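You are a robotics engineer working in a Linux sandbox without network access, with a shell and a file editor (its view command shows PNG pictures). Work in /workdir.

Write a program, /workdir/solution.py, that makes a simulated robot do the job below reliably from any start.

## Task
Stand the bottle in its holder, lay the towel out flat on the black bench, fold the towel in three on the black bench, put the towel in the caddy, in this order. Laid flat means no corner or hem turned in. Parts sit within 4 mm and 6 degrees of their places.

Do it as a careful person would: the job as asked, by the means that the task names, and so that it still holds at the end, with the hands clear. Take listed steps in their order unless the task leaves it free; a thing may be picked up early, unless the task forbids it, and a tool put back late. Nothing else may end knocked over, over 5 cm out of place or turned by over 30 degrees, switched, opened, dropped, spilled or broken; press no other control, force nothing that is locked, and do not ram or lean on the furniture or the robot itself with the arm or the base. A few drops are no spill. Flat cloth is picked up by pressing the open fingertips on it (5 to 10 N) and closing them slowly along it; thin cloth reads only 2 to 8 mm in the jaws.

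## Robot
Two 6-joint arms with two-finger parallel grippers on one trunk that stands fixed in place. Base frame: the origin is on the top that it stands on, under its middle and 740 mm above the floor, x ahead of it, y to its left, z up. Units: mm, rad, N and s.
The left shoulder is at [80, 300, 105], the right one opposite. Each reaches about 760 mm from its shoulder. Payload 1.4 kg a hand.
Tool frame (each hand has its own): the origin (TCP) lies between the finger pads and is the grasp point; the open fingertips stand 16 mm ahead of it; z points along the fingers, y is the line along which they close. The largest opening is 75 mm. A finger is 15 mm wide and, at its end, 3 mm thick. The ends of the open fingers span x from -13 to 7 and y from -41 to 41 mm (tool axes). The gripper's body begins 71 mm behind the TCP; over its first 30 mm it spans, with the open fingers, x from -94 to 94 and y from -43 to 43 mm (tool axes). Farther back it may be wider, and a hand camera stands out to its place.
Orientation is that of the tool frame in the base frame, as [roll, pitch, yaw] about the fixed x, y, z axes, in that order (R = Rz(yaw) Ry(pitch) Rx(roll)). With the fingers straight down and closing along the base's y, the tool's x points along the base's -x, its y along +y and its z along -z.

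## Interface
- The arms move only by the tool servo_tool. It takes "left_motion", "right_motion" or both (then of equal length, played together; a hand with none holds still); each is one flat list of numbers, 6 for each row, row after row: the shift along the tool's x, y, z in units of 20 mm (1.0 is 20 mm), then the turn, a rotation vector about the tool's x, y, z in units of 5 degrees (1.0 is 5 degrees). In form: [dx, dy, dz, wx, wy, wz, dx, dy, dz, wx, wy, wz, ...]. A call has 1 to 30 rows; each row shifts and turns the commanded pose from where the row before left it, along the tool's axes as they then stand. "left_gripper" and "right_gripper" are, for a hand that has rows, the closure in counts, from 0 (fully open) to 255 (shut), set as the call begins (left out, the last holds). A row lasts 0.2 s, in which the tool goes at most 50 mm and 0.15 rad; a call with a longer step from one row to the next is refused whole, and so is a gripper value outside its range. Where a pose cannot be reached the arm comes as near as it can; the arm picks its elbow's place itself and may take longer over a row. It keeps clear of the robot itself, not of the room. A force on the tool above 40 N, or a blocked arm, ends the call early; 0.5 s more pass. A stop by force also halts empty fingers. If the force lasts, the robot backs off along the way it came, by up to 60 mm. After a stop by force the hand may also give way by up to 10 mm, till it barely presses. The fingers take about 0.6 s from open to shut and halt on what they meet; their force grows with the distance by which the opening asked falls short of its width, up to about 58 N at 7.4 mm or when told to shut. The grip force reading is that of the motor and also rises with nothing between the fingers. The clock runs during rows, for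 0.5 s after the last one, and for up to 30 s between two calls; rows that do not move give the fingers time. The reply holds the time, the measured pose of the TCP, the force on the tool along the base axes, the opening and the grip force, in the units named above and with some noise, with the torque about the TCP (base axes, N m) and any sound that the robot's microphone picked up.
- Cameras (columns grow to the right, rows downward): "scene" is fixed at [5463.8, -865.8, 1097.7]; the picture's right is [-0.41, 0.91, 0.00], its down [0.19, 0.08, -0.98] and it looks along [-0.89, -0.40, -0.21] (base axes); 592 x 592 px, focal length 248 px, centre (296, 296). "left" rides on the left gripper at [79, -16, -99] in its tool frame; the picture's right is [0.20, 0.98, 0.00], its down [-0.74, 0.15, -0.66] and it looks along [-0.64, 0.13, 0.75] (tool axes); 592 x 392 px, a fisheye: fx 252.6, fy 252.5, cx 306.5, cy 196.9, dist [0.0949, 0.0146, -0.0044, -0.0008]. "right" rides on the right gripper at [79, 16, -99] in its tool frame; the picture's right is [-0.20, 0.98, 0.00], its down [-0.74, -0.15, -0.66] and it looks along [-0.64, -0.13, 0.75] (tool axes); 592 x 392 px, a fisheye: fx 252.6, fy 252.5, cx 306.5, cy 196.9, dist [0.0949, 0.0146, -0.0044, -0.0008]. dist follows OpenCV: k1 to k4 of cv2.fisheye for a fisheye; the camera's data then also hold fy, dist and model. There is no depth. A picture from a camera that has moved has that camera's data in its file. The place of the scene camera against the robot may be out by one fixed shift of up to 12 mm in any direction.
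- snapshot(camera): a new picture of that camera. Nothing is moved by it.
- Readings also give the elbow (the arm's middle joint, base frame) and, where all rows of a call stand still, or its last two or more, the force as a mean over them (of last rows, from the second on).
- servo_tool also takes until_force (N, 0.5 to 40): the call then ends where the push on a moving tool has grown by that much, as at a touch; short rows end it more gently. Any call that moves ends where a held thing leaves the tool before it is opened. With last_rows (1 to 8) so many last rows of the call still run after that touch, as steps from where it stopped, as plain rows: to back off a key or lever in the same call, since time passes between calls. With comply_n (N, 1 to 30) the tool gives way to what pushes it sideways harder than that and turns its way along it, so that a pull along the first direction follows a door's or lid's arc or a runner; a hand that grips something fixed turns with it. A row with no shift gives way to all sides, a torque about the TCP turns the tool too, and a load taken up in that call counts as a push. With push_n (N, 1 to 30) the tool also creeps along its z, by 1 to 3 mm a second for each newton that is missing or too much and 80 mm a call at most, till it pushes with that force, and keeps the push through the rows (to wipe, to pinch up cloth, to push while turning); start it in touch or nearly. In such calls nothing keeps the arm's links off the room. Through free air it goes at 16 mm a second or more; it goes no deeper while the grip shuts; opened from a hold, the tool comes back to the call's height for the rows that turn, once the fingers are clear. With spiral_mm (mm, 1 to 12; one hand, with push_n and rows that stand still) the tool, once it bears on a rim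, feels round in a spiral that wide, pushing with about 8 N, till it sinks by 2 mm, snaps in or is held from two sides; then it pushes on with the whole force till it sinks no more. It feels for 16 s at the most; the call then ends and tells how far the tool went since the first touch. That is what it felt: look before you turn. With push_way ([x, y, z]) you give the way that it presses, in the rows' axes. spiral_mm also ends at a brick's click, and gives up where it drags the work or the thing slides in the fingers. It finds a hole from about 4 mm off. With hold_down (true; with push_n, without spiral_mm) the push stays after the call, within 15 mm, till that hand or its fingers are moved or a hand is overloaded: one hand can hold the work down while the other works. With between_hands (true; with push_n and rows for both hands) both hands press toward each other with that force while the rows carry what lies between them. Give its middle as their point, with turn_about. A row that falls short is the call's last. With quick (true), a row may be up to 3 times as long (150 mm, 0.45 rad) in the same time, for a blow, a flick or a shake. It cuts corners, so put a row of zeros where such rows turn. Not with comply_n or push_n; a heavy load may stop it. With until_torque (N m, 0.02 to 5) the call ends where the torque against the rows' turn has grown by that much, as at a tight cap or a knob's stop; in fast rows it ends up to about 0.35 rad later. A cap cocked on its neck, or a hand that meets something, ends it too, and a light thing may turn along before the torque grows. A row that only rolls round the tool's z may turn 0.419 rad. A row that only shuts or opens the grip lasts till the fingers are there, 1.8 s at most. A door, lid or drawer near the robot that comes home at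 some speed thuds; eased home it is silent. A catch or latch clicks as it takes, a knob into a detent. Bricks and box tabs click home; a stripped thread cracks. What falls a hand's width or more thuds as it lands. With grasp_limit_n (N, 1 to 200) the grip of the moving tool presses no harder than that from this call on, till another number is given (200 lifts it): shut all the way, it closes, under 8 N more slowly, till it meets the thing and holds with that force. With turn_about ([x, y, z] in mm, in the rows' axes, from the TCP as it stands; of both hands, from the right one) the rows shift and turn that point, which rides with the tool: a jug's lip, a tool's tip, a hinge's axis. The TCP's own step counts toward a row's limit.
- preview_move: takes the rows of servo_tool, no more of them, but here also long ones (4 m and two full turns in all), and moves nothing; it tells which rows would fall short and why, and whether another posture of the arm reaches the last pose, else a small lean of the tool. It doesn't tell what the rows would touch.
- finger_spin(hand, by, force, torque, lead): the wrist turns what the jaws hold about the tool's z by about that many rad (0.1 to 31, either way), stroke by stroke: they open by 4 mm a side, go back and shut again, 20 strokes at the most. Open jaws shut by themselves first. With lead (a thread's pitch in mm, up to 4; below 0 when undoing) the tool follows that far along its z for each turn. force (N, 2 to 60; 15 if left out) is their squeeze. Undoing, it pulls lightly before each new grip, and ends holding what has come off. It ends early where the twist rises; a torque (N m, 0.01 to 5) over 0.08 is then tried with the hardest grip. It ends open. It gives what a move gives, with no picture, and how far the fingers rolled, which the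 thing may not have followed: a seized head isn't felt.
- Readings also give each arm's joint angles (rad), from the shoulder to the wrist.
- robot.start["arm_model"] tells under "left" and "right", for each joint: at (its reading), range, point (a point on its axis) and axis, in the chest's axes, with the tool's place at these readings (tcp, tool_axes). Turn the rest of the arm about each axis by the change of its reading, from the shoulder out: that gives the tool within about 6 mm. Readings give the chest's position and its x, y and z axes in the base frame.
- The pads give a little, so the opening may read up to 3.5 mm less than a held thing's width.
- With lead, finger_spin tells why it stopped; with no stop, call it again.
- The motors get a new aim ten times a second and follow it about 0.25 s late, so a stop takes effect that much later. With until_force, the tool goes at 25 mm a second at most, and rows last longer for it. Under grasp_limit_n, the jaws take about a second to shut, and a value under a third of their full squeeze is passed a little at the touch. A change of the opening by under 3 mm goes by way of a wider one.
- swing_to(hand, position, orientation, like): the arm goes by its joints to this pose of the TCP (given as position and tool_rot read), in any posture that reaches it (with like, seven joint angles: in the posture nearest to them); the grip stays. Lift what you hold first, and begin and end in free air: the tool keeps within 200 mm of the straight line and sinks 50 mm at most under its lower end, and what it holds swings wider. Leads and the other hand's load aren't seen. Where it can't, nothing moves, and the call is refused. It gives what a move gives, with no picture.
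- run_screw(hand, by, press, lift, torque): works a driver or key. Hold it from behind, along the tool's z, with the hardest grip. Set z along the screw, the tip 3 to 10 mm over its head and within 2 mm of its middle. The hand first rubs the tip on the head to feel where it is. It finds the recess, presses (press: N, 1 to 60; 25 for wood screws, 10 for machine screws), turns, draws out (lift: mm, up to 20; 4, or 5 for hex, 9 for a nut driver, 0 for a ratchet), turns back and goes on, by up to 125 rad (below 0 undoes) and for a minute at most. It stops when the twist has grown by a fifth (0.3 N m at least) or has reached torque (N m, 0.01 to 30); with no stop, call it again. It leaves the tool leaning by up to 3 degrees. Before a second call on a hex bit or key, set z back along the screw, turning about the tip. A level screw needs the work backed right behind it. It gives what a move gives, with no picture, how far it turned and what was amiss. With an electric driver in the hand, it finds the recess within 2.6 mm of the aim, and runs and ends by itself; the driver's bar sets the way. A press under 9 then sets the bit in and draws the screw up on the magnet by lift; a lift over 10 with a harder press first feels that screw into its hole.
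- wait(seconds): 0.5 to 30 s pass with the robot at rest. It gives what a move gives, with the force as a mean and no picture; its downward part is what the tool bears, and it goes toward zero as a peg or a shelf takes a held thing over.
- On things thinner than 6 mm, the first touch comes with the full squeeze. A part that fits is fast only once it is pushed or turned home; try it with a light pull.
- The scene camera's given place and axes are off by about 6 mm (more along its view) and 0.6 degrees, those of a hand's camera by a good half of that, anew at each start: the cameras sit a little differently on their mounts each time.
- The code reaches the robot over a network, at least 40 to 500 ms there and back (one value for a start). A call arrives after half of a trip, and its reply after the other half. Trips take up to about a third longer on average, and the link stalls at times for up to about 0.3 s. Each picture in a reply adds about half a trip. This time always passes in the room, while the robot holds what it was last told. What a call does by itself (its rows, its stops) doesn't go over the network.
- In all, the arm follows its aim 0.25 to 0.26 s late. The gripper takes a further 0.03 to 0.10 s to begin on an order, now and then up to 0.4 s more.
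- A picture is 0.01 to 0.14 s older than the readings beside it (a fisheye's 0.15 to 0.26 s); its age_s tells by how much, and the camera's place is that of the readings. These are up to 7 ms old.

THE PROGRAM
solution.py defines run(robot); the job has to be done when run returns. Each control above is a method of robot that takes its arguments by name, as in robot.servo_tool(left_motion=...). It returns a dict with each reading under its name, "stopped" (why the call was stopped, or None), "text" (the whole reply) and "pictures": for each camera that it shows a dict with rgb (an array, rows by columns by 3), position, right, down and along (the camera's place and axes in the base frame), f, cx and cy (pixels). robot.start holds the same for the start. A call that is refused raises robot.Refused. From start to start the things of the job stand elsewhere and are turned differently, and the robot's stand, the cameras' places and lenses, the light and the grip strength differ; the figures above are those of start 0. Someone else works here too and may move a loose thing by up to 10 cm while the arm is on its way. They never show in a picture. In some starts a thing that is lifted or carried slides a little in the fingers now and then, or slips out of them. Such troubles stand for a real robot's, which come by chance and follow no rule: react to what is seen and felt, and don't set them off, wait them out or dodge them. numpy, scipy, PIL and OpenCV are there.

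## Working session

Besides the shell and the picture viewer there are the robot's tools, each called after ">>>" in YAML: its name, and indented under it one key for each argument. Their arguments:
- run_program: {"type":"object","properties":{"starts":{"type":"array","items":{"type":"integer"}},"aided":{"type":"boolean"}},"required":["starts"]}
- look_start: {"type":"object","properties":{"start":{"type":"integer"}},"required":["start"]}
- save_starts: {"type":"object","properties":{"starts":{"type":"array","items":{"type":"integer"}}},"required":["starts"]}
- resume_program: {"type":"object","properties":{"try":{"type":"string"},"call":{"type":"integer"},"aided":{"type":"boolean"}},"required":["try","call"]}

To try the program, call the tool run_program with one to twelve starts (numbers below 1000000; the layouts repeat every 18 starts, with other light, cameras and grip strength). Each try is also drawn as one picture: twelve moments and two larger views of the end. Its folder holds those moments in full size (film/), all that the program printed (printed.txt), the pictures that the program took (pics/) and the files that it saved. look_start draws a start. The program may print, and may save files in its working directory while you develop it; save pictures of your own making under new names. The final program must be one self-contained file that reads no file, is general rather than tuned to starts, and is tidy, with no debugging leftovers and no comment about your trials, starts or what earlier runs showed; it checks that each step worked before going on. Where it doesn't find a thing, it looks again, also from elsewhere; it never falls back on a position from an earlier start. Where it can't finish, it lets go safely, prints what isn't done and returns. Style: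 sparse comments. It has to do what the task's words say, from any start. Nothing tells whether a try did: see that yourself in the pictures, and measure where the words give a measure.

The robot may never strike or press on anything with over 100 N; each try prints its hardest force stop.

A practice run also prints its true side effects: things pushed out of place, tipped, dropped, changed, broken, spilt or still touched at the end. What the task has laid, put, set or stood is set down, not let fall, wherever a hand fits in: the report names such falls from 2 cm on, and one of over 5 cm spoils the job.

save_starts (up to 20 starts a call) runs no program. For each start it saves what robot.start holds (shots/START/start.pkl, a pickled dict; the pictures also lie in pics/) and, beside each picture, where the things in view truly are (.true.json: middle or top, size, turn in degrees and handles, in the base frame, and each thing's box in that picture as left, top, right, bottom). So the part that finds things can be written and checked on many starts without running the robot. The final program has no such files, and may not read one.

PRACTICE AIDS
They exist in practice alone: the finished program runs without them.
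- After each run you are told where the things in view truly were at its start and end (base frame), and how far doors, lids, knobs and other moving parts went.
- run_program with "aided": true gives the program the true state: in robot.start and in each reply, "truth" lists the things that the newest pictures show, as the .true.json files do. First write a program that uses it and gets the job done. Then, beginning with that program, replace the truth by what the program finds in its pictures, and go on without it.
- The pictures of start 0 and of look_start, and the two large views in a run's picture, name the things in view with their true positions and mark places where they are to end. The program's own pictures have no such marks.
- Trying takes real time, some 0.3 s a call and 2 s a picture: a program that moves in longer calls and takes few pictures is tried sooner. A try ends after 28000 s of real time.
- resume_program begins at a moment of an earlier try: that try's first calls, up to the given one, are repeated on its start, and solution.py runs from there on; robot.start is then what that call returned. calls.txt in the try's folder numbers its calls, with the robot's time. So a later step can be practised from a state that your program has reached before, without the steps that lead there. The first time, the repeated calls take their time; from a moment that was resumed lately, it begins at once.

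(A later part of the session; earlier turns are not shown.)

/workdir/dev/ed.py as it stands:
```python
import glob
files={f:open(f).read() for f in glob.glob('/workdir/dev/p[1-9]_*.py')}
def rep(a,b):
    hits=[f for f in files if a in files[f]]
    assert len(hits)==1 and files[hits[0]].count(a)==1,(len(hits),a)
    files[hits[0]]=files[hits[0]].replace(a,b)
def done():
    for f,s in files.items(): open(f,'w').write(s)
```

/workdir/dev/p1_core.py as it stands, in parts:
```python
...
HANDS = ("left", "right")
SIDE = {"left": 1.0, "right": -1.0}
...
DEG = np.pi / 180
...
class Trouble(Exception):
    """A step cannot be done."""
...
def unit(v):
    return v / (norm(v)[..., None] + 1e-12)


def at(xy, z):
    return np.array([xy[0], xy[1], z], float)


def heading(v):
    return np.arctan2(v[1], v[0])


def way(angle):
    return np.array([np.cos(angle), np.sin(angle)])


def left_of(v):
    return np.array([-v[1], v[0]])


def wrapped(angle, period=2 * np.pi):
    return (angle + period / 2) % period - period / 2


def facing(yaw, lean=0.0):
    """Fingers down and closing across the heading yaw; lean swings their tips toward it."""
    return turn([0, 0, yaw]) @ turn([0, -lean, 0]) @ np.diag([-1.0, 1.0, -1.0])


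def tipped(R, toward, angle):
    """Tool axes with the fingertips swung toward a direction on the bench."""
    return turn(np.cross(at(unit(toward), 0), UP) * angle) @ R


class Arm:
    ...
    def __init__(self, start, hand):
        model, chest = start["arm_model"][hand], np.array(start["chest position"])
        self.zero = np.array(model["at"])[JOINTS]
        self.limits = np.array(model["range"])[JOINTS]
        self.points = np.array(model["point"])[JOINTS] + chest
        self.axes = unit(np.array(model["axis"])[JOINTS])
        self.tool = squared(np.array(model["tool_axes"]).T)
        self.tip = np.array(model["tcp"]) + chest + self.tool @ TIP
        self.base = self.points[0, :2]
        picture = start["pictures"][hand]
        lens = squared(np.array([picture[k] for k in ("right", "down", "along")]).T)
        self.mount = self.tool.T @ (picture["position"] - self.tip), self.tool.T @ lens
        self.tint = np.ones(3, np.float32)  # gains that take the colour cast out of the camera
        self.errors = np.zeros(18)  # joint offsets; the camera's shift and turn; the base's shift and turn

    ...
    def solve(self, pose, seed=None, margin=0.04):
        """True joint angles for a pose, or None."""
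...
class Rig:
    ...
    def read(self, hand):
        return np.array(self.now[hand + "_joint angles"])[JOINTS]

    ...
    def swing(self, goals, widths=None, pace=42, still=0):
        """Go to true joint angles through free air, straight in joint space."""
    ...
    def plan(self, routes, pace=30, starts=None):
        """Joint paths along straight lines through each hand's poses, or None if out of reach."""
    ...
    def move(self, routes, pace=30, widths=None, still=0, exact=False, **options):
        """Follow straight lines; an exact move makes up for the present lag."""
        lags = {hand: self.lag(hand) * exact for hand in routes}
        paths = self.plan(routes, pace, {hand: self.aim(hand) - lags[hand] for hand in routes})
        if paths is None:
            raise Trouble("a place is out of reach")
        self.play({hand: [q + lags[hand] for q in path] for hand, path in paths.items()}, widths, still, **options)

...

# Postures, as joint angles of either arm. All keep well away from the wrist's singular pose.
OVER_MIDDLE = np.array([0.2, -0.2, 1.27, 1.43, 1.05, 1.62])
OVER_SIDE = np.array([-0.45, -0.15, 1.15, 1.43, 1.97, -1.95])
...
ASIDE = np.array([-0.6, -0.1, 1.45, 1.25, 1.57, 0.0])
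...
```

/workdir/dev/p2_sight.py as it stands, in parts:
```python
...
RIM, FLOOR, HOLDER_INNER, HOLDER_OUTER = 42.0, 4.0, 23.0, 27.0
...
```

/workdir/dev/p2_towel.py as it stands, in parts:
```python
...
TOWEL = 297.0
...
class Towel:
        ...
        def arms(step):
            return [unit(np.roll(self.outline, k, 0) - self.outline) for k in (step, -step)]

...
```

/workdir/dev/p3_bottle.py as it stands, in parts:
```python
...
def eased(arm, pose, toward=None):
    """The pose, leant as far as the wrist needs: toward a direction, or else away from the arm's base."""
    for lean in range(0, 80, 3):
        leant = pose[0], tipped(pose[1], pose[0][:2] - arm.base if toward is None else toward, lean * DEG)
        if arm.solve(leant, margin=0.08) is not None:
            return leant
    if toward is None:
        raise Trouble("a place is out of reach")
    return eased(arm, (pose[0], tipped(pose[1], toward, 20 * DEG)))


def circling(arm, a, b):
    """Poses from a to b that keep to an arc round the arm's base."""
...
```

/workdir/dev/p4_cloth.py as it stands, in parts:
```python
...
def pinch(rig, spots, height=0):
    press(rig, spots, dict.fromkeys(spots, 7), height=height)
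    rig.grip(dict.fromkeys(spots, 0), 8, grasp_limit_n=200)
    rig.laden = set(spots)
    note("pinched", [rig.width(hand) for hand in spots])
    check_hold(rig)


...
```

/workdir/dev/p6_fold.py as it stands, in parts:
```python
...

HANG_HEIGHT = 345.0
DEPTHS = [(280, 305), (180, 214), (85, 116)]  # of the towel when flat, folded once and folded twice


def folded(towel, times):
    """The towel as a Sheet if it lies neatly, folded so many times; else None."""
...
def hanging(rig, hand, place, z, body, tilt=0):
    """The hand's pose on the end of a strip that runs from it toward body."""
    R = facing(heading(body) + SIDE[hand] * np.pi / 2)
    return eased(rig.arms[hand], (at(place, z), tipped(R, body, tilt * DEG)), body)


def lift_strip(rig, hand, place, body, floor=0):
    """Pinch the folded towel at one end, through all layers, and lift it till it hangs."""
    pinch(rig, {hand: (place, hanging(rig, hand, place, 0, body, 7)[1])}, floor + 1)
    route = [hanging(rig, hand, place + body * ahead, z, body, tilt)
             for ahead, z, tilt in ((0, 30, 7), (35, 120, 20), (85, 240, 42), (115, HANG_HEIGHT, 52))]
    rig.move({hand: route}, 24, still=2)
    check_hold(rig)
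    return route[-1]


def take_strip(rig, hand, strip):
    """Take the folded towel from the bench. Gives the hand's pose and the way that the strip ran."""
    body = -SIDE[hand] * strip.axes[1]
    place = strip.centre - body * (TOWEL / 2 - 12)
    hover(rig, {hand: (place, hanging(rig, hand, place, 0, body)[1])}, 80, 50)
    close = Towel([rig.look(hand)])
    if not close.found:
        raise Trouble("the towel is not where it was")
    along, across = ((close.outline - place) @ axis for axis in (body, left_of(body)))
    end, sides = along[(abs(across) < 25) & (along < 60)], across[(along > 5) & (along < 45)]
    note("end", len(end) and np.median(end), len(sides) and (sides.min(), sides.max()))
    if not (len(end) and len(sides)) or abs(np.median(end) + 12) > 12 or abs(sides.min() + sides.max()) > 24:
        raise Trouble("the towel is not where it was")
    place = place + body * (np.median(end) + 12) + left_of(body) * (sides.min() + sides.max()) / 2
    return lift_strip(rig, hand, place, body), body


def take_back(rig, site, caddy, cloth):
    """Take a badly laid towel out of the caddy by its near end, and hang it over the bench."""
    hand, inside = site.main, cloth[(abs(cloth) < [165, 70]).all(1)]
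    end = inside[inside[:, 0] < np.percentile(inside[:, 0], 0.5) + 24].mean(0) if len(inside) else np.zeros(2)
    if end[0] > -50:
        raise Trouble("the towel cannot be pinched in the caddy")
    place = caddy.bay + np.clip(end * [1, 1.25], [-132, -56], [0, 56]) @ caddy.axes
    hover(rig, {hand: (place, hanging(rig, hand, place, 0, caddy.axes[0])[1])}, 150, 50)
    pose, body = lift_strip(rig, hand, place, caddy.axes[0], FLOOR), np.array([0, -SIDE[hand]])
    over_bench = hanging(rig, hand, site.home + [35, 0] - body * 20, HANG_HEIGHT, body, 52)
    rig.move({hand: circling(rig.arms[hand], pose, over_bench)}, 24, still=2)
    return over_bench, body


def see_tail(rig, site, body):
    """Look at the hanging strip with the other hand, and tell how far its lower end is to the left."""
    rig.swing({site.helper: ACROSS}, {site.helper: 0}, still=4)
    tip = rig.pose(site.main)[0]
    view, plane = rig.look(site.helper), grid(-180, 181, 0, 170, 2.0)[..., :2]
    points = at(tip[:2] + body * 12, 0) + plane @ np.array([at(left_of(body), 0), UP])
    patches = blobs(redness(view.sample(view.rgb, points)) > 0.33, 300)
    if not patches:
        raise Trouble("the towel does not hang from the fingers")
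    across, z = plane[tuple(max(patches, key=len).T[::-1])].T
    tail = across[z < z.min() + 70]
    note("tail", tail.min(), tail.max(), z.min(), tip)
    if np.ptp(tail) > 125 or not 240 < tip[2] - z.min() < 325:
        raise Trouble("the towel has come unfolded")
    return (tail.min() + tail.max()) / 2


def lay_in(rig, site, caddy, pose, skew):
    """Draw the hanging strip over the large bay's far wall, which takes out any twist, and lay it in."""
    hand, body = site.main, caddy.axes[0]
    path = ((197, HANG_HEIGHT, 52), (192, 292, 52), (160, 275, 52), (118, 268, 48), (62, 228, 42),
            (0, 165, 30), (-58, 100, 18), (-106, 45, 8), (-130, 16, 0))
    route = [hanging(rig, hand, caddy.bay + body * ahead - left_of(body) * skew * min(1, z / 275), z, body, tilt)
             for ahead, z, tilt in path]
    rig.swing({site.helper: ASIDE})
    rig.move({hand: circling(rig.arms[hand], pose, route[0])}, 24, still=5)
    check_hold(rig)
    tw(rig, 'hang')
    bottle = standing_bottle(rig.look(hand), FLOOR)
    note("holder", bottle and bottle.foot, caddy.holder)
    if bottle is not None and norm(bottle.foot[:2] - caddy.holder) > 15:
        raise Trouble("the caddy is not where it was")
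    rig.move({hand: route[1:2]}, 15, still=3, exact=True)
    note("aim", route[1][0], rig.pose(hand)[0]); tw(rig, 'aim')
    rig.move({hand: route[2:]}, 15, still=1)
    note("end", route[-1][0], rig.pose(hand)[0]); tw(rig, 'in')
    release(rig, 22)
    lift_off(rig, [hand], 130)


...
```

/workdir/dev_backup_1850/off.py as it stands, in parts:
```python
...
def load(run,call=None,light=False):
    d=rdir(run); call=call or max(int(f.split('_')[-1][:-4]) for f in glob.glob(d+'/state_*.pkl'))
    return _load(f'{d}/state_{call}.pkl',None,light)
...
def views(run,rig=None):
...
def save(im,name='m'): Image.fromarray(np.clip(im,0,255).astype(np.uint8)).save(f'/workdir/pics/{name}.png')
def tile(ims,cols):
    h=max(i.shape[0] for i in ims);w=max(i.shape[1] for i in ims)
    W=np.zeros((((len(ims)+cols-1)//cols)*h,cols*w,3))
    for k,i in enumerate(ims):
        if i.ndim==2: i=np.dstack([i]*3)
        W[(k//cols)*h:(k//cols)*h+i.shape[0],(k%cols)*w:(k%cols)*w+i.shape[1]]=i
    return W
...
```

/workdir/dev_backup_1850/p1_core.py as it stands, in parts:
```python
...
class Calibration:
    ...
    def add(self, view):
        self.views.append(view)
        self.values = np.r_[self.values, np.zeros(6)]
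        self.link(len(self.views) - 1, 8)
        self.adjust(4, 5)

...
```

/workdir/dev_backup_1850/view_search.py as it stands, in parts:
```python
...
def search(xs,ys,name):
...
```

```bash
cd /workdir/dev; python3 - <<'E'
from ed import *
rep('''        self.points = np.array(model["point"])''','''        self.limits[4] = 20 * DEG, 160 * DEG  # the wrist is singular at the ends of this joint's range
        self.points = np.array(model["point"])''')
rep('''# Postures, as joint angles of either arm. All keep well away from the wrist's singular pose.
''','''# Postures, as joint angles of either arm.
''')
rep('''def lift_strip(rig, hand, place, body, floor=0):
    """Pinch the folded towel at one end, through all layers, and lift it till it hangs."""
    pinch(rig, {hand: (place, hanging(rig, hand, place, 0, body, 7)[1])}, floor + 1)
    route = [hanging(rig, hand, place + body * ahead, z, body, tilt)
             for ahead, z, tilt in ((0, 30, 7), (35, 120, 20), (85, 240, 42), (115, HANG_HEIGHT, 52))]
''','''def lift_strip(rig, hand, place, body, path, floor=0):
    """Pinch the folded towel at one end, through all layers, and lift it through (ahead, height, tilt)."""
    route = [hanging(rig, hand, place + body * ahead, z, body, tilt) for ahead, z, tilt in [(0, 30, 7)] + path]
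    pinch(rig, {hand: (place, hanging(rig, hand, place, 0, body, 7)[1])}, floor + 1)
''')
rep('''    return lift_strip(rig, hand, place, body), body
''','''    return lift_strip(rig, hand, place, body, [(35, 120, 20), (85, 240, 42), (115, HANG_HEIGHT, 52)]), body
''')
rep('''    pose, body = lift_strip(rig, hand, place, caddy.axes[0], FLOOR), np.array([0, -SIDE[hand]])
''','''    back = (caddy.bay - place) @ caddy.axes[0]
    path = [(back + ahead, z + 15, tilt) for ahead, z, tilt in LAYING[5:2:-1]] + [(back + 197, HANG_HEIGHT, 52)]
    pose, body = lift_strip(rig, hand, place, caddy.axes[0], path, FLOOR), np.array([0, -SIDE[hand]])
''')
rep('''    path = ((197, HANG_HEIGHT, 52), (192, 292, 52), (160, 275, 52), (118, 268, 48), (62, 228, 42),
            (0, 165, 30), (-58, 100, 18), (-106, 45, 8), (-130, 16, 0))
''','')
rep('''             for ahead, z, tilt in path]
    rig.swing({site.helper: ASIDE})''','''             for ahead, z, tilt in LAYING]
    rig.swing({site.helper: ASIDE})''')
rep('''HANG_HEIGHT = 345.0
''','''HANG_HEIGHT = 345.0
# The hand's way into the caddy, as (way ahead of the large bay's middle, height, tilt in degrees).
LAYING = [(197, HANG_HEIGHT, 52), (192, 292, 52), (160, 275, 52), (118, 268, 48), (62, 228, 42),
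          (0, 165, 30), (-58, 100, 18), (-106, 45, 8), (-130, 16, 0)]
''')
rep('''{site.helper: 0}, still=4)''','''{site.helper: 0}, still=6)''')
done()
E
cat > q.py <<'E'
from off import *
for run,hand,bays in (('078_start110','right',[(135,-600),(100,-600),(120,-630)]),('078_start114','left',[(215,550),(265,500),(265,600),(315,450),(315,550),(315,600),(345,620)])):
  rig=load(run,23,light=True); arm=rig.arms[hand]; arm.limits[4]=20*DEG,160*DEG
  for bay in bays:
    for yaw in (-4,4):
      for skew in (-50,0,50):
        body=way(yaw*DEG); bay=np.array(bay,float); res=[]
        try:
            route=[hanging(rig, hand, bay + body * ahead - left_of(body) * skew * min(1, z / 275), z, body, tilt) for ahead, z, tilt in LAYING]
            over=hanging(rig,hand,np.array([320,SIDE[hand]*20]),345,np.array([0,-SIDE[hand]]),52)
            p=rig.plan({hand:circling(arm,over,route[0])+route[1:]},24,{hand:arm.solve(over)}); res.append(p and round(abs(np.array(p[hand])[:,4]/DEG-90).max()))
        except Trouble: res.append('X')
        for back in (132,60):
          try:
            place=bay-body*back+left_of(body)*skew
            path=[(0,30,7)]+[(back + ahead, z + 15, tilt) for ahead, z, tilt in LAYING[5:2:-1]] + [(back + 197, HANG_HEIGHT, 52)]
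            route=[hanging(rig, hand, place + body * ahead, z, body, tilt) for ahead, z, tilt in path]
            p=rig.plan({hand:route+circling(arm,route[-1],over)},24,{hand:arm.solve(hanging(rig,hand,place,0,body,7))}); res.append(p and round(abs(np.array(p[hand])[:,4]/DEG-90).max()))
          except Trouble: res.append('X')
        if any(r in (None,'X') for r in res): print(bay,yaw,skew,res)
E
python3 q.py
```

```text
[ 135. -600.] 4 -50 ['X', 'X', 'X']
[ 135. -600.] 4 0 ['X', 'X', 'X']
[ 135. -600.] 4 50 ['X', 'X', 'X']
[ 100. -600.] -4 -50 ['X', 'X', 'X']
[ 100. -600.] -4 0 ['X', 'X', 'X']
[ 100. -600.] -4 50 ['X', 'X', 'X']
[ 100. -600.] 4 -50 ['X', 'X', 'X']
[ 100. -600.] 4 0 ['X', 'X', 'X']
[ 100. -600.] 4 50 ['X', 'X', 'X']
[ 120. -630.] -4 -50 [62, 'X', 'X']
[ 120. -630.] -4 0 [63, 'X', 'X']
[ 120. -630.] -4 50 ['X', 64, 64]
[ 120. -630.] 4 -50 ['X', 'X', 'X']
[ 120. -630.] 4 0 ['X', 'X', 'X']
[ 120. -630.] 4 50 ['X', 'X', 'X']
```

```bash
cd /workdir/dev; python3 - <<'E'
from ed import *
rep('20 * DEG, 160 * DEG','25 * DEG, 155 * DEG')
rep('''    if toward is None:
        raise Trouble("a place is out of reach")
    return eased(arm, (pose[0], tipped(pose[1], toward, 20 * DEG)))
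''','''    raise Trouble("a place is out of reach")
''')
rep('''    """The hand's pose on the end of a strip that runs from it toward body."""
    R = facing(heading(body) + SIDE[hand] * np.pi / 2)
    return eased(rig.arms[hand], (at(place, z), tipped(R, body, tilt * DEG)), body)
''','''    """The hand's pose on the end of a strip that runs from it toward body, turned outward if the wrist needs it."""
    arm = rig.arms[hand]
    for swerve in (0, 0.15, 0.3, 0.5, 1, 3):
        toward = unit(body + swerve * unit(place - arm.base))
        R = tipped(facing(heading(toward) + SIDE[hand] * np.pi / 2), toward, tilt * DEG)
        with suppress(Trouble):
            return eased(arm, (at(place, z), R), toward)
    raise Trouble("a place is out of reach")
''')
done()
E
grep -n "eased(.*, [a-z]*)$" p*.py | head; sed -i 's/20\*DEG,160\*DEG/25*DEG,155*DEG/; s/if any(r in (None,.X.) for r in res): print(bay,yaw,skew,res)/if any(r in (None,"X") for r in res) or hand=="right": print(bay,yaw,skew,res,[round(heading(p[1][:,1])\/DEG) for p in route])/' q.py; cat >> q.py <<'E'
for hand in HANDS:
  for x in (230,270,310,350,380):
    for y in (-40,0,40):
      for yaw in (-12,0,12):
        body=way((-90*SIDE[hand]+yaw)*DEG); place=np.array([x,y])-body*136; arm=rig.arms[hand]; arm.limits[4]=25*DEG,155*DEG
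        try:
            route=[hanging(rig, hand, place + body * ahead, z, body, tilt) for ahead, z, tilt in [(0,0,7),(0,30,7),(35, 120, 20), (85, 240, 42), (115, HANG_HEIGHT, 52)]]
            p=rig.plan({hand:route[1:]},24,{hand:arm.solve(route[0])}); sw=[round(wrapped(heading(p[1][:,1])-heading(body),np.pi)/DEG) for p in route]
            if p is None or (any(sw) and y==0 and hand=='left'): print(hand,x,y,yaw,p is not None,sw)
        except Trouble: print(hand,x,y,yaw,'X')
E
python3 q.py
```

```text
p6_fold.py:138:            return eased(arm, (at(place, z), R), toward)
[ 135. -600.] -4 -50 [52, 52, 52] [-4, -12, -11, -11, -10]
[ 135. -600.] -4 0 [53, 52, 52] [-4, -12, -11, -4, -4]
[ 135. -600.] -4 50 [58, 56, 56] [-4, -4, -4, -4, -4]
[ 135. -600.] 4 -50 [52, 58, 58] [4, -12, -11, -3, -2]
[ 135. -600.] 4 0 [59, 59, 59] [4, -12, -10, -3, 4]
[ 135. -600.] 4 50 [59, 52, 52] [4, -11, -10, -3, 4]
[ 100. -600.] -4 -50 [55, 54, 54] [-4, -20, -18, -11, -10]
[ 100. -600.] -4 0 [59, 59, 59] [-4, -19, -11, -11, -4]
[ 100. -600.] -4 50 [58, 52, 52] [-4, -19, -17, -10, -4]
[ 100. -600.] 4 -50 [56, 59, 59] [4, -22, -11, -10, -8]
[ 100. -600.] 4 0 [59, 56, 56] [4, -12, -19, -10, -2]
[ 100. -600.] 4 50 [55, 52, 52] [4, -22, -18, -9, -2]
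[ 120. -630.] -4 -50 [52, 58, 58] [-4, -12, -12, -11, -10]
[ 120. -630.] -4 0 [58, 58, 58] [-4, -12, -11, -11, -4]
[ 120. -630.] -4 50 [59, 55, 55] [-4, -12, -11, -4, -4]
[ 120. -630.] 4 -50 [53, 55, 55] [4, -12, -11, -10, -8]
[ 120. -630.] 4 0 [58, 58, 58] [4, -12, -11, -10, -2]
[ 120. -630.] 4 50 [55, 58, 58] [4, -12, -10, -3, -2]
left 270 0 -12 True [0, 0, 0, 0, 6]
left 310 0 -12 True [0, 0, 0, 0, 6]
left 350 0 -12 True [0, 0, 0, 7, 12]
left 380 0 -12 True [0, 0, 0, 7, 13]
```

```bash
cd /workdir/dev; cat > q.py <<'E'
from off import *
for run,hand,bays in (('078_start110','right',[(120,-606)]),('078_start114','left',[(215,550),(265,600)])):
  rig=load(run,23,light=True); arm=rig.arms[hand]; arm.limits[4]=25*DEG,155*DEG
  for bay in bays:
    body=way(0); bay=np.array(bay,float); print(bay)
    for ahead,z,tilt in LAYING:
        p=hanging(rig, hand, bay + body * ahead, z, body, tilt); print('  ',ahead,z,tilt,'tilt',round(np.arccos(-p[1][2,2])/DEG),'yaw',round(wrapped(heading(p[1][:,1]),np.pi)/DEG),arm.solve(p)/DEG)
V=views('078_start110'); W=views('078_start114')
ims=[v.raw for v in V if 190<v.i<=217]+[v.raw for v in W if 215<v.i]
print([v.i for v in V if 190<v.i<=217],[v.i for v in W if 215<v.i])
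save(tile(ims,3))
E
python3 q.py; tail -22 ../runs/078_start114/notes.txt | cut -c1-160
```

```text
[ 120. -606.]
   197 345.0 52 tilt 64 yaw 0 [-74.   22.4  47.6  82.1  31.2  31.9]
   192 292 52 tilt 52 yaw 0 [-71.8  23.1  51.1  85.   42.5  27.3]
   160 275 52 tilt 55 yaw 0 [-77.6  18.8  62.8  82.3  37.9  20.2]
   118 268 48 tilt 48 yaw -7 [-82.4  14.8  65.2  85.1  45.1  20.6]
   62 228 42 tilt 48 yaw -8 [-92.1  13.5  75.7  85.1  43.5   7.7]
   0 165 30 tilt 30 yaw -8 [-95.3  14.8  80.1  83.5  61.3   3.1]
   -58 100 18 tilt 18 yaw 0 [-98.1  18.9  86.1  77.6  73.4  -8.6]
   -106 45 8 tilt 8 yaw 0 [-101.    20.4   94.9   66.1   83.4  -11.2]
   -130 16 0 tilt 0 yaw 0 [-100.9   21.4   99.9   58.6   91.2  -11. ]
[215. 550.]
   197 345.0 52 tilt 52 yaw 0 [-53.9  22.4  42.3  78.9  50.8  49.5]
   192 292 52 tilt 52 yaw 0 [-54.6  13.   69.1  61.9  50.3  48.7]
   160 275 52 tilt 52 yaw 0 [-59.1   8.4  78.   60.7  47.8  43.9]
   118 268 48 tilt 48 yaw 0 [-64.2   7.2  77.5  69.9  48.4  35.5]
   62 228 42 tilt 42 yaw 0 [-71.4   4.8  85.4  74.1  51.1  24.2]
   0 165 30 tilt 30 yaw 0 [-77.1   3.9  95.1  73.8  61.3  14.7]
   -58 100 18 tilt 18 yaw 0 [-81.6   4.4 105.7  67.3  72.7   8.7]
   -106 45 8 tilt 8 yaw 0 [-85.    6.7 114.3  58.4  82.5   5. ]
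   -130 16 0 tilt 0 yaw 0 [-84.8   9.  118.2  52.8  90.5   5.2]
[265. 600.]
   197 345.0 52 tilt 61 yaw 0 [-54.2  33.4  33.7  67.   45.1  55.7]
   192 292 52 tilt 52 yaw 0 [-53.1  33.5  39.4  70.   51.3  50.4]
   160 275 52 tilt 52 yaw 0 [-56.7  25.4  56.   64.   49.2  46.6]
   118 268 48 tilt 48 yaw 0 [-60.8  23.3  57.2  71.5  49.9  39.6]
   62 228 42 tilt 42 yaw 0 [-66.6  18.8  68.7  73.1  52.6  30. ]
   0 165 30 tilt 30 yaw 0 [-71.2  16.9  79.9  72.8  62.2  21.4]
   -58 100 18 tilt 18 yaw 0 [-74.8  16.7  91.2  67.4  73.1  15.9]
   -106 45 8 tilt 8 yaw 0 [-77.5  18.4  99.9  60.1  82.7  12.5]
   -130 16 0 tilt 0 yaw 0 [-77.4  20.7 103.3  56.2  90.5  12.6]
[192, 196, 204, 206, 215, 217] [218, 222, 230, 232, 234, 242, 245, 253, 255, 257]
#234 t=540.4 caddy [333.9 451. ] -0.5 0.093
#234 t=540.4 look TOWEL [[445, 379, 21], [165, 415, 14], [174, 497, 17], [464, 482, 19]] open 0.44 top 23.0
#234 t=540.4 MARK bay
#234 t=540.4 bay [-152.  -72.] [148.1  69.2] 305 138 29
#234 t=540.4 ACT back
#238 t=556.0 pinched [4.8]
#240 t=567.0 lifted TOWEL [[256, 34, 82], [292, 27, 353], [351, 36, 331], [323, -22, 57]] open 0.08 top 353.0
#242 t=573.2 tail -72.0 22.0 32.0 [341.6  23.5 339.9]
#244 t=586.2 hang TOWEL [[494, 393, 101], [502, 447, 371], [495, 503, 349], [552, 461, 72]] open 0.09 top 371.0
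#245 t=586.2 holder [380.5 557.5   4.1] [376.9 561.6]
#246 t=589.4 aim [526.2 474.3 292. ] [529.3 475.8 287.5]
#246 t=589.4 aim TOWEL [[500, 393, 40], [503, 448, 309], [496, 504, 285], [556, 459, 9]] open 0.08 top 309.0
#248 t=597.8 end [204.  453.5  16. ] [211.5 458.3  21.3]
#248 t=597.8 in TOWEL [[446, 374, 17], [195, 428, 48], [178, 486, 7], [467, 481, 21]] open 0.4 top 48.0
#253 t=610.0 caddy [337.2 448.7] -0.2 0.065
#257 t=616.2 caddy [337.7 449.8] -0.2 0.085
#257 t=616.2 look TOWEL [[446, 374, 17], [167, 407, 14], [177, 489, 9], [467, 481, 21]] open 0.43 top 28.0
#257 t=616.2 MARK bay
#257 t=616.2 bay [-154.9  -73.6] [146.4  59.2] 304 126 21
#258 t=621.1 ACT DONE
#258 t=621.1 MARK end
#258 t=621.1 real time in calls 1258
```

View /workdir/pics/m.png

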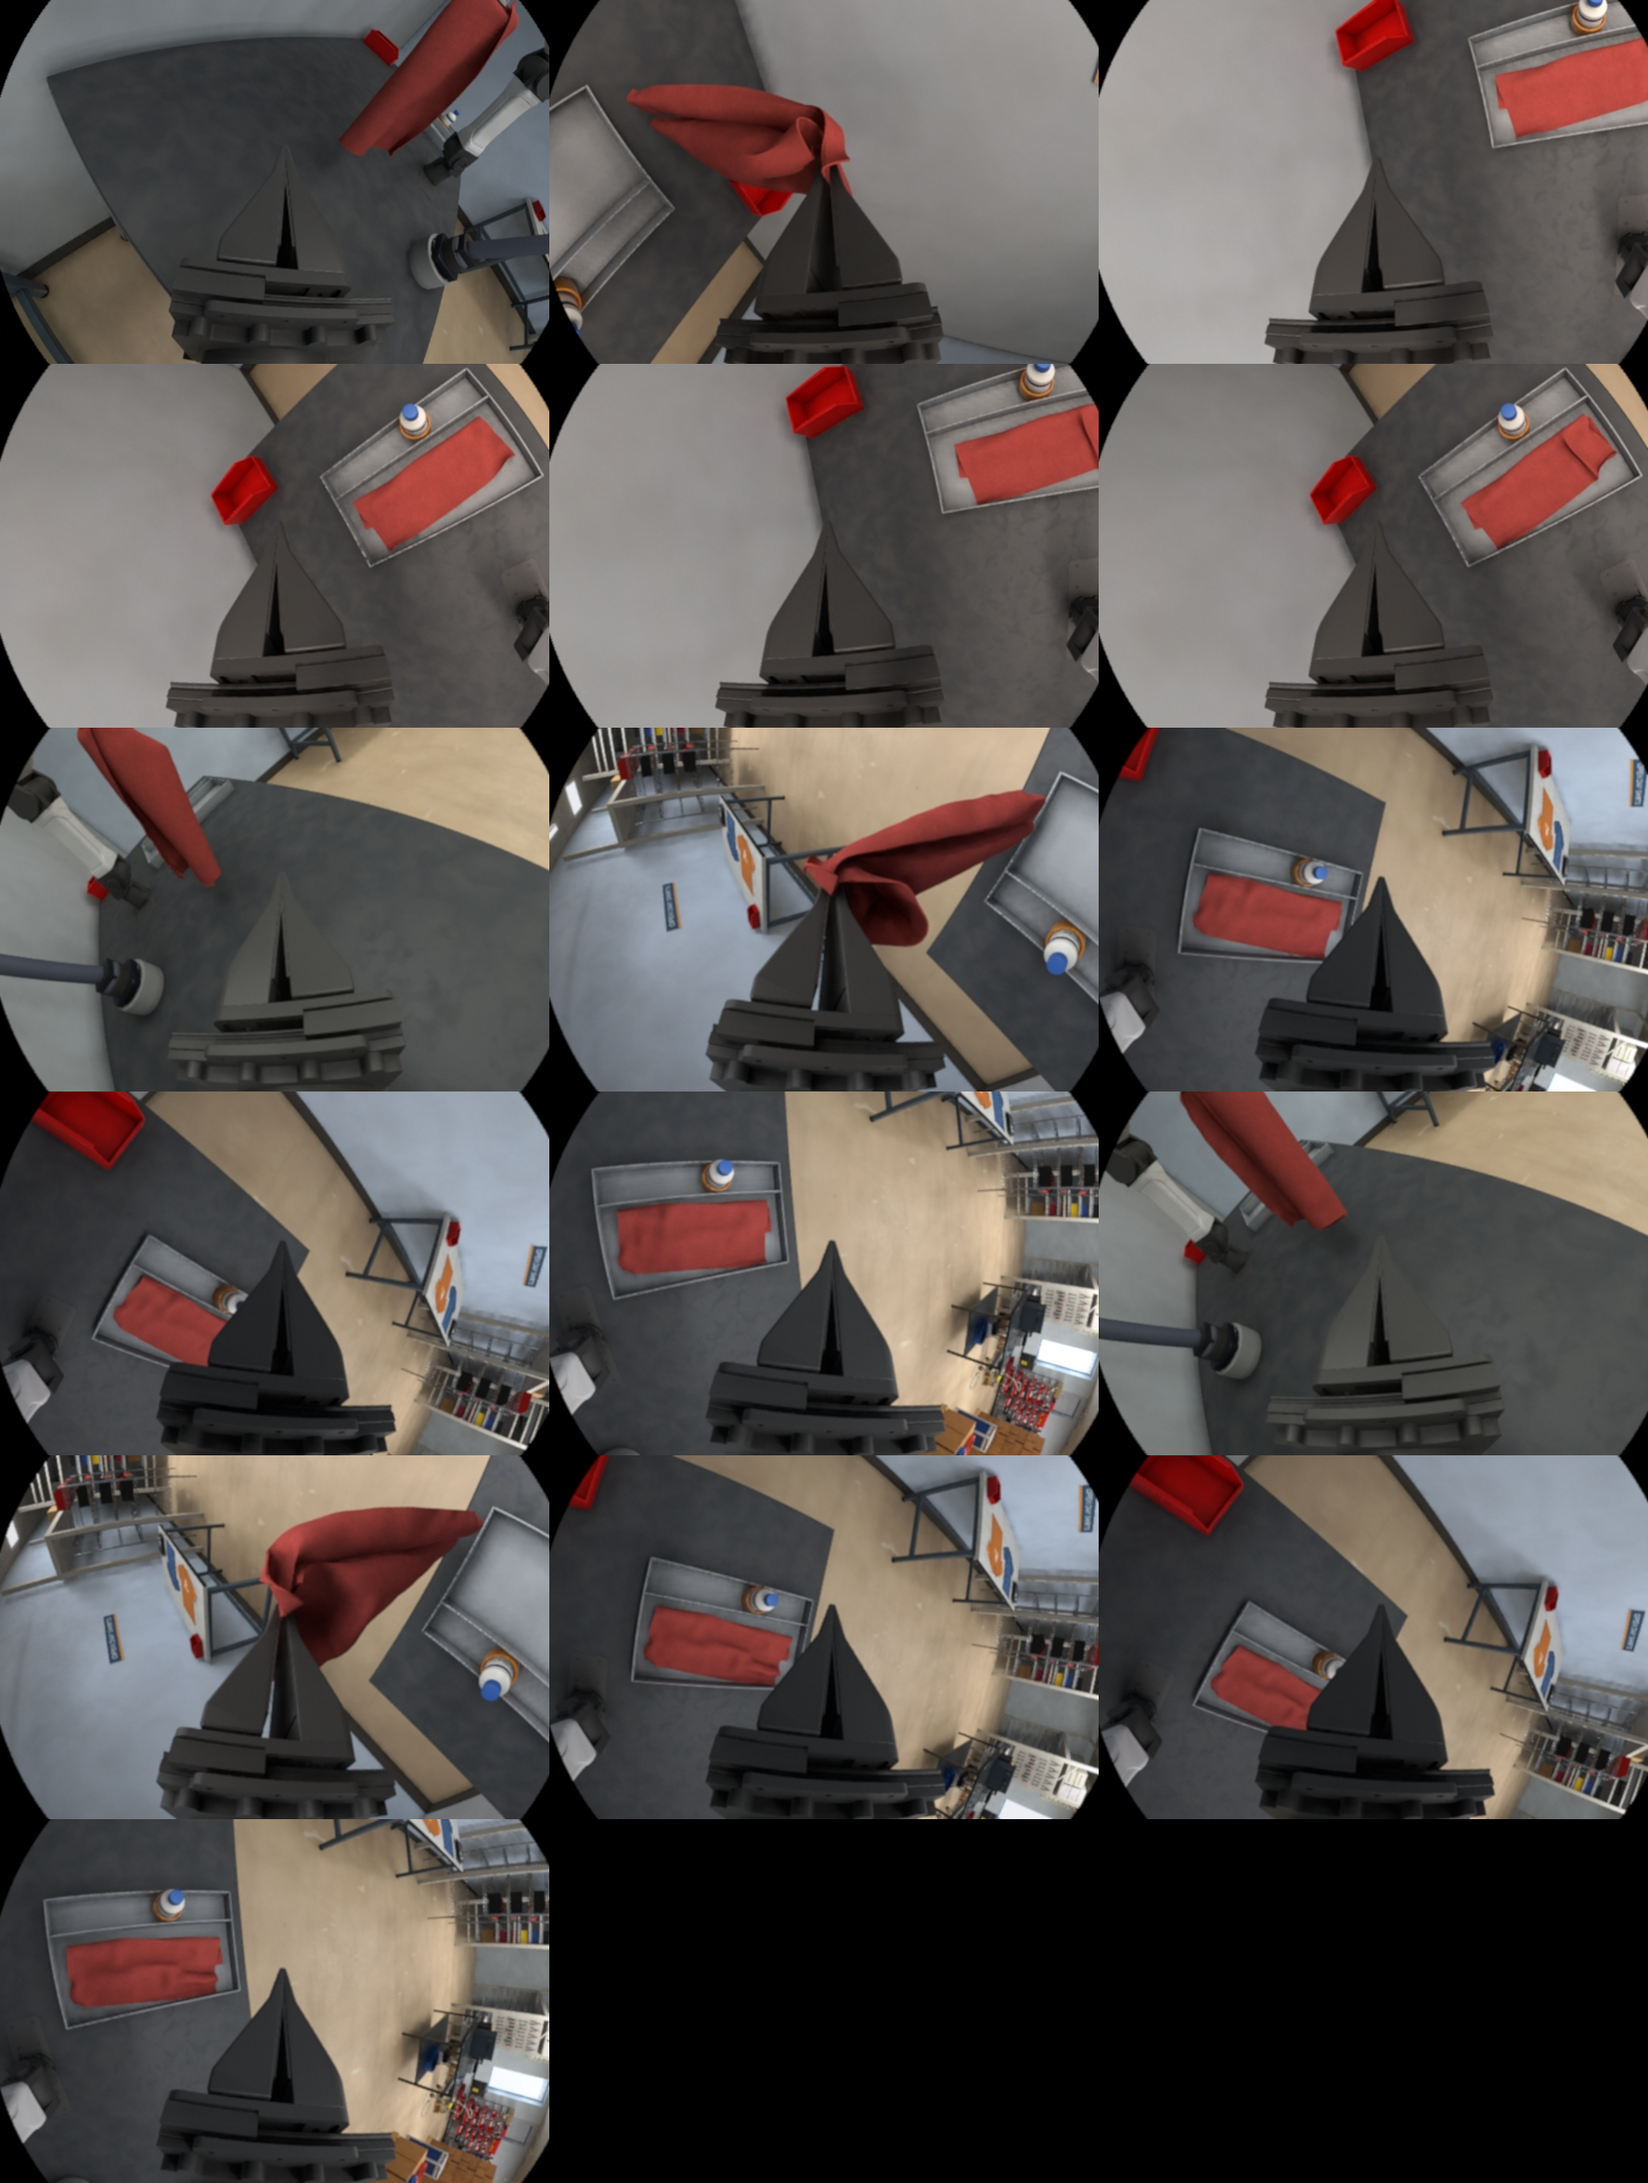

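```bash
cd /workdir/dev; cat > q.py <<'E'
import re,glob
rows=[]
for f in sorted(glob.glob('/workdir/runs/0[67]*/notes.txt')):
    t=open(f).read().split('\n'); op=None; fo=None
    for l in t:
        m=re.search(r'look TOWEL.* open ([\d.]+) top ([\d.]+)',l)
        if m: op=m[1],m[2]
        m=re.search(r'folded 2 (\d+) ([\d.]+)',l)
        if m: fo=m[1],m[2],op
        m=re.search(r' bay (\[.*\]) (\d+) (\d+) (\d+)$',l)
        if m: rows.append((f.split('/')[3],op,m[2],m[3],m[4],fo))
seen=set()
for r in rows:
    if r[0]=='078_start110' and r[0] in seen: continue
    seen.add(r[0]); print(*r)
E
python3 q.py; cat p2_towel.py
```

```text
078_start100 ('0.35', '27.0') 307 100 13 ('92', '2.9', ('0.33', '21.0'))
078_start101 ('0.36', '33.0') 303 108 21 ('93', '1.7', ('0.32', '26.0'))
078_start104 ('0.34', '30.0') 299 101 11 ('103', '2.2', ('0.37', '21.0'))
078_start106 ('0.35', '31.0') 294 102 5 ('101', '3.3', ('0.36', '22.0'))
078_start110 ('0.39', '32.0') 310 126 37 ('93', '2.4', ('0.33', '23.0'))
078_start112 ('0.35', '27.0') 302 102 11 ('103', '2.2', ('0.36', '21.0'))
078_start113 ('0.36', '33.0') 301 107 20 ('93', '2.9', ('0.33', '28.0'))
078_start114 ('0.44', '23.0') 305 138 29 ('89', '2.4', ('0.32', '25.0'))
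078_start114 ('0.43', '28.0') 304 126 21 ('89', '2.4', ('0.32', '25.0'))
078_start115 ('0.37', '29.0') 307 115 20 ('96', '2.6', ('0.34', '22.0'))
078_start116 ('0.33', '27.0') 297 100 16 ('92', '2.3', ('0.33', '24.0'))
078_start117 ('0.35', '28.0') 302 104 20 ('95', '3.3', ('0.34', '22.0'))


# ---------------------------------------------------------------- seeing the towel

TOWEL = 297.0
PLANE = grid(-80, 680, -480, 480, 1.0, 1.5)
Gap = namedtuple("Gap", "depth edge inward")  # how far the cloth falls short of a point, where it ends, the way there


def cells(points):
    return tuple(np.clip(np.round(points[..., :2] - PLANE[0, 0, :2]).astype(int), 0, np.array(PLANE.shape[:2]) - 1).T)


def meeting(outline, corner, sides, within=25):
    """Where the outline's two edges would meet that run along these sides from about this corner."""
    offsets, normals, shifts = outline - corner, [], []
    for side in sides:
        along, normal = offsets @ unit(side), left_of(unit(side))
        last = min(within + 65, norm(side) - 20)
        stretch = offsets[(along > within + 10) & (along < last) & (abs(offsets @ normal) < within)]
        normals.append(normal)
        shifts.append(np.median(stretch @ normal) if len(stretch) else 0)
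    return corner + np.linalg.solve(normals, shifts)


class Towel:
    """The towel's outline on the bench, anticlockwise in steps of 1 mm; each part from its sharpest view."""

    def __init__(self, views):
        total, weights = 0, 0
        for view in views:
            smooth = blur(view.rgb, 0.6)
            red = redness(smooth) * view.lens
            shade = np.log(smooth[..., 0] + 5)
            shade -= np.median(shade[red > 0.36]) if np.any(red > 0.36) else 0
            margin = cv2.distanceTransform(np.pad(view.free, 1).astype(np.uint8), cv2.DIST_L2, 3)[1:-1, 1:-1]
            layers = view.sample(np.dstack([red, shade, np.clip(margin / 12, 0, 1)]), PLANE)
            weight = (layers[..., 2] + 1e-4) * (400 * view.eye[2] / np.sum((PLANE - view.eye) ** 2, 2)) ** 6
            total, weights = total + layers * weight[..., None], weights + weight
        red, shade, trusted = np.moveaxis(total / weights[..., None], 2, 0)
        self.seen, self.mask = trusted > 0.05, red > 0.36
        contours = cv2.findContours(self.mask.astype(np.uint8), cv2.RETR_EXTERNAL, cv2.CHAIN_APPROX_NONE)[0]
        contour = max(contours, key=cv2.contourArea, default=None)
        self.area = 0 if contour is None else cv2.contourArea(contour) / TOWEL ** 2
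        self.found = self.area > 0.03
        if self.found:
            self.mask = cv2.drawContours(np.zeros(self.mask.shape, np.uint8), [contour], 0, 1, -1) > 0
            self.centre = PLANE[self.mask][:, :2].mean(0)
            points = gaussian_filter1d(PLANE[contour[:, 0, 1], contour[:, 0, 0], :2], 2, 0, mode="wrap")
            run = np.r_[0, np.cumsum(norm(np.diff(points, axis=0)))]
            self.outline = np.stack([np.interp(np.arange(0, run[-1]), run, c) for c in points.T], 1)
            self.inside = shrunk(self.mask, 5)
            self.creases = np.hypot(*np.gradient(blur(shade, 1.5))) * self.inside
            self.rough = blur(self.creases, 25) / (blur(self.inside, 25) + 1e-3)
            self.hidden = ~self.seen[cells(self.outline)]

    def whole(self):
        return self.found and self.area > 0.1 and not self.hidden.any()

    def corners(self):
        """Jutting points as (quality, index, outward direction), best first."""
        def arms(step):
            return [unit(np.roll(self.outline, k, 0) - self.outline) for k in (step, -step)]

        doubt = 0
        for step, ideal, leeway in ((10, 105, 25), (22, 95, 22), (40, 92, 35)):
            back, on = arms(step)
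            angle = np.arctan2(on[:, 0] * back[:, 1] - on[:, 1] * back[:, 0], np.sum(on * back, 1)) % (2 * np.pi)
            doubt = doubt + ((angle / DEG - ideal) / leeway) ** 2
        outward = -unit(sum(arms(22)))
        rough = self.rough[cells(self.outline - outward * 18)]
        sharp = np.where(self.hidden, 0, 1 / (1 + doubt))
        peaks = np.flatnonzero((sharp == maximum_filter1d(sharp, 41, mode="wrap")) & (sharp > 0.06))
        quality = np.sqrt(sharp) / (1 + (rough / 0.008) ** 2)
        return sorted([(quality[i], i, outward[i]) for i in peaks], key=lambda corner: -corner[0])

    def hems(self):
        """Pairs of corners that may be the ends of one hem, as (quality, corner, next corner), best first."""
        corners, pairs = self.corners(), []
        smoother = self.centre - np.average(PLANE[self.mask][:, :2], 0, self.creases[self.mask] + 1e-3)
        smoother /= max(norm(smoother), 12)
        for a in corners:
            for b in corners:
                length = (b[1] - a[1]) % len(self.outline)
                span = self.outline[b[1]] - self.outline[a[1]]
                if norm(span) > 80 and length < 1.25 * TOWEL and length < len(self.outline) / 2:
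                    along = unit(span)
                    square = (0.5 - 0.5 * min(along @ a[2] + 0.4, 1)) * (0.5 + 0.5 * max(along @ b[2] - 0.4, -1))
                    facing_out = -left_of(along) @ smoother
                    pairs.append((np.sqrt(a[0] * b[0]) * min(1, square / 0.3) * np.exp(1.2 * facing_out), a, b))
        return sorted(pairs, key=lambda pair: -pair[0])

    def tip_near(self, place, outward, within=35):
        """The outline's farthest point this way round a place, or None if it is no corner."""
        near = np.flatnonzero(norm(self.outline - place) < within) if self.found else []
        if len(near):
            reach = self.outline[near] @ outward
            top = near[reach > reach.max() - 1.5]
            tip = self.outline[top].mean(0)
            if norm(tip - place) < within - 6 and not self.hidden[top].all():
                return tip
        return None


class Sheet:
    """The rectangle of this depth, a little skewed if need be, that fits the towel's smooth edges."""

    def __init__(self, towel, depth=TOWEL):
        self.towel, self.half, points = towel, np.array([depth, TOWEL]) / 2, towel.outline[::3]

        def outside(poses):
            (x, y), yaw, skew = np.moveaxis(points - poses[:, None, :2], 2, 0), poses[:, 2:3], poses[:, 3:]
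            return np.maximum(abs(x * np.cos(yaw) + y * np.sin(yaw)) - self.half[0],
                              abs(y * np.cos(yaw + skew) - x * np.sin(yaw + skew)) - self.half[1])

        def score(poses, blunt):
            out = outside(poses)
            fits = sound / (1 + (out / (2.5 * blunt)) ** 2) - np.maximum(0, out - 2) / 5
            return fits.mean(1) - 8 * poses[:, 3] ** 2

        steps = unit(np.roll(points, 5, 0) - points)
        sound = 1 / (1 + (towel.rough[cells(points + 15 * steps[:, ::-1] * [1, -1])] / 0.004) ** 2)
        sound /= sound.mean()
        yaw = np.angle(np.sum((steps @ [1, 1j]) ** 4)) / 4
        smoother = unit(np.average(points, 0, sound) - points.mean(0))
        pose = max((best_fit(score, np.r_[towel.centre + shift * smoother, yaw, 0], [10, 10, 0.05, 0.03], count=150)
                    for shift in (-14, 8)), key=lambda fit: fit[1])[0]
        self.centre, self.yaw = pose[:2], pose[2]
        self.misfit = np.percentile(abs(outside(pose[None])), 95)
        self.axes = np.array([way(self.yaw + pose[3]), way(self.yaw + np.pi / 2)])
        self.corners = self.point(np.array([[-1, 1], [-1, -1], [1, -1], [1, 1]]) * self.half)  # from the near left

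    def point(self, local):
        return self.centre + np.asarray(local) @ self.axes

    def local(self, point):
        return (point - self.centre) @ np.linalg.inv(self.axes)

    def side(self, k):
        """Points along the near, right, far or left side, with both of its corners."""
        return np.linspace(self.corners[k], self.corners[(k + 1) % 4], 5)

    def meeting(self, k):
        return meeting(self.towel.outline, self.corners[k], self.corners[[k - 1, (k + 1) % 4]] - self.corners[k])

    def gap(self, point):
        distance = norm(self.towel.outline - point)
        edge = self.towel.outline[distance < distance.min() * 1.03 + 0.5].mean(0)
        return Gap(0 if self.towel.mask[cells(point)] else distance.min(), edge, unit(edge - point))

    def worst(self, k):
        return max(self.gap(point).depth for point in self.side(k))

    def faults(self):
        """Where a hem or a corner stands up or is turned in, worst first."""
        found = []
        for k in range(4):
            corner, *hem = map(self.gap, self.side(k)[:-1])
            corner = corner if corner.depth > 25 else self.gap(self.meeting(k))
            found += [gap for gap in hem if gap.depth > 9] + [corner] * bool(corner.depth > 7.3)
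        return sorted(found, key=lambda gap: -gap.depth)

    def tip(self, k):
        """The towel's corner nearest to the rectangle's, and its outward direction."""
        outward = np.sign(self.local(self.corners[k])) @ self.axes / np.sqrt(2)
        reach = self.towel.outline @ outward
        return self.towel.outline[reach > reach.max() - 1.5].mean(0), outward
```

```bash
cd /workdir/dev; ls; wc -l p*.py; cat mk.sh; cat t8.py; cat final.py
```

```text
acts.sh
ana.py
ana2.py
ana3.py
ana4.py
ana5.py
ba.py
bay.py
cache_075_start100.pkl
cache_075_start101.pkl
cache_075_start102.pkl
cache_075_start103.pkl
cache_075_start104.pkl
cache_075_start105.pkl
cache_075_start106.pkl
cache_075_start107.pkl
cache_075_start108.pkl
cache_075_start109.pkl
cache_075_start110.pkl
cache_075_start111.pkl
cal.py
cam.py
chk.py
cv.py
cz.pkl
cz.py
d0.txt
d1.txt
design.py
design2.py
devlib.py
ed.py
exp.py
film.py
fin.py
final.py
folds.py
geo.py
geo2.py
geo3.py
kin.py
last.sh
mk.sh
mont.py
mot.py
nt.sh
off.py
old_p4.txt
old_p6.txt
ov.py
p1_core.py
p2_sight.py
p2_towel.py
p3_bottle.py
p4_cloth.py
p5_flat.py
p6_fold.py
p7_run.py
pin.py
q.py
q2.py
s1.py
s2.py
s3.py
s4.py
s5.py
s6.py
s7.py
s8.py
seq.py
sq.py
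stiff.py
t1.py
t10.py
t11.py
t12.py
t13.py
t14.py
t15.py
t16.py
t2.py
t3.py
t4.py
t5.py
t6.py
t7.py
t8.py
t9.py
td.py
view_search.py
way.py
ws.py
  567 p1_core.py
  258 p2_sight.py
  167 p2_towel.py
  370 p3_bottle.py
  195 p4_cloth.py
  217 p5_flat.py
  264 p6_fold.py
   26 p7_run.py
    6 pin.py
 2070 total
cd /workdir/dev; cat p[1-9]_*.py devlib.py "$@" > ../solution.py; python3 -m py_compile ../solution.py; date
def go(rig):
    done=0
    if rig.stage is None:
        rig.site=Site(rig); mark(rig,'surveyed')
    site=rig.site
    if rig.stage in ('look','caddy','bay'):
        site.towel=Towel(site.views); done=1
        if rig.stage!='look' or folded(site.towel,2): done=3
        elif folded(site.towel,1): fold(rig,site,2); done=3
    do_job(rig,site,done)
    note("ACT DONE")
import re,glob
src=''.join(open(f).read() for f in sorted(glob.glob('/workdir/dev/p[1-9]_*.py')))
src=''.join(l for l in src.splitlines(True) if not re.match(r'\s*(note|tw|mark)\(',l))
src=src.replace('''def do_job(rig, site=None, done=0):
''','''def run(robot):
    rig, site, done = Rig(robot), None, 0
''')
assert not re.search(r'\b(note|tw|mark|thing)\(|traceback',src)
open('/workdir/solution.py','w').write(src)
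```

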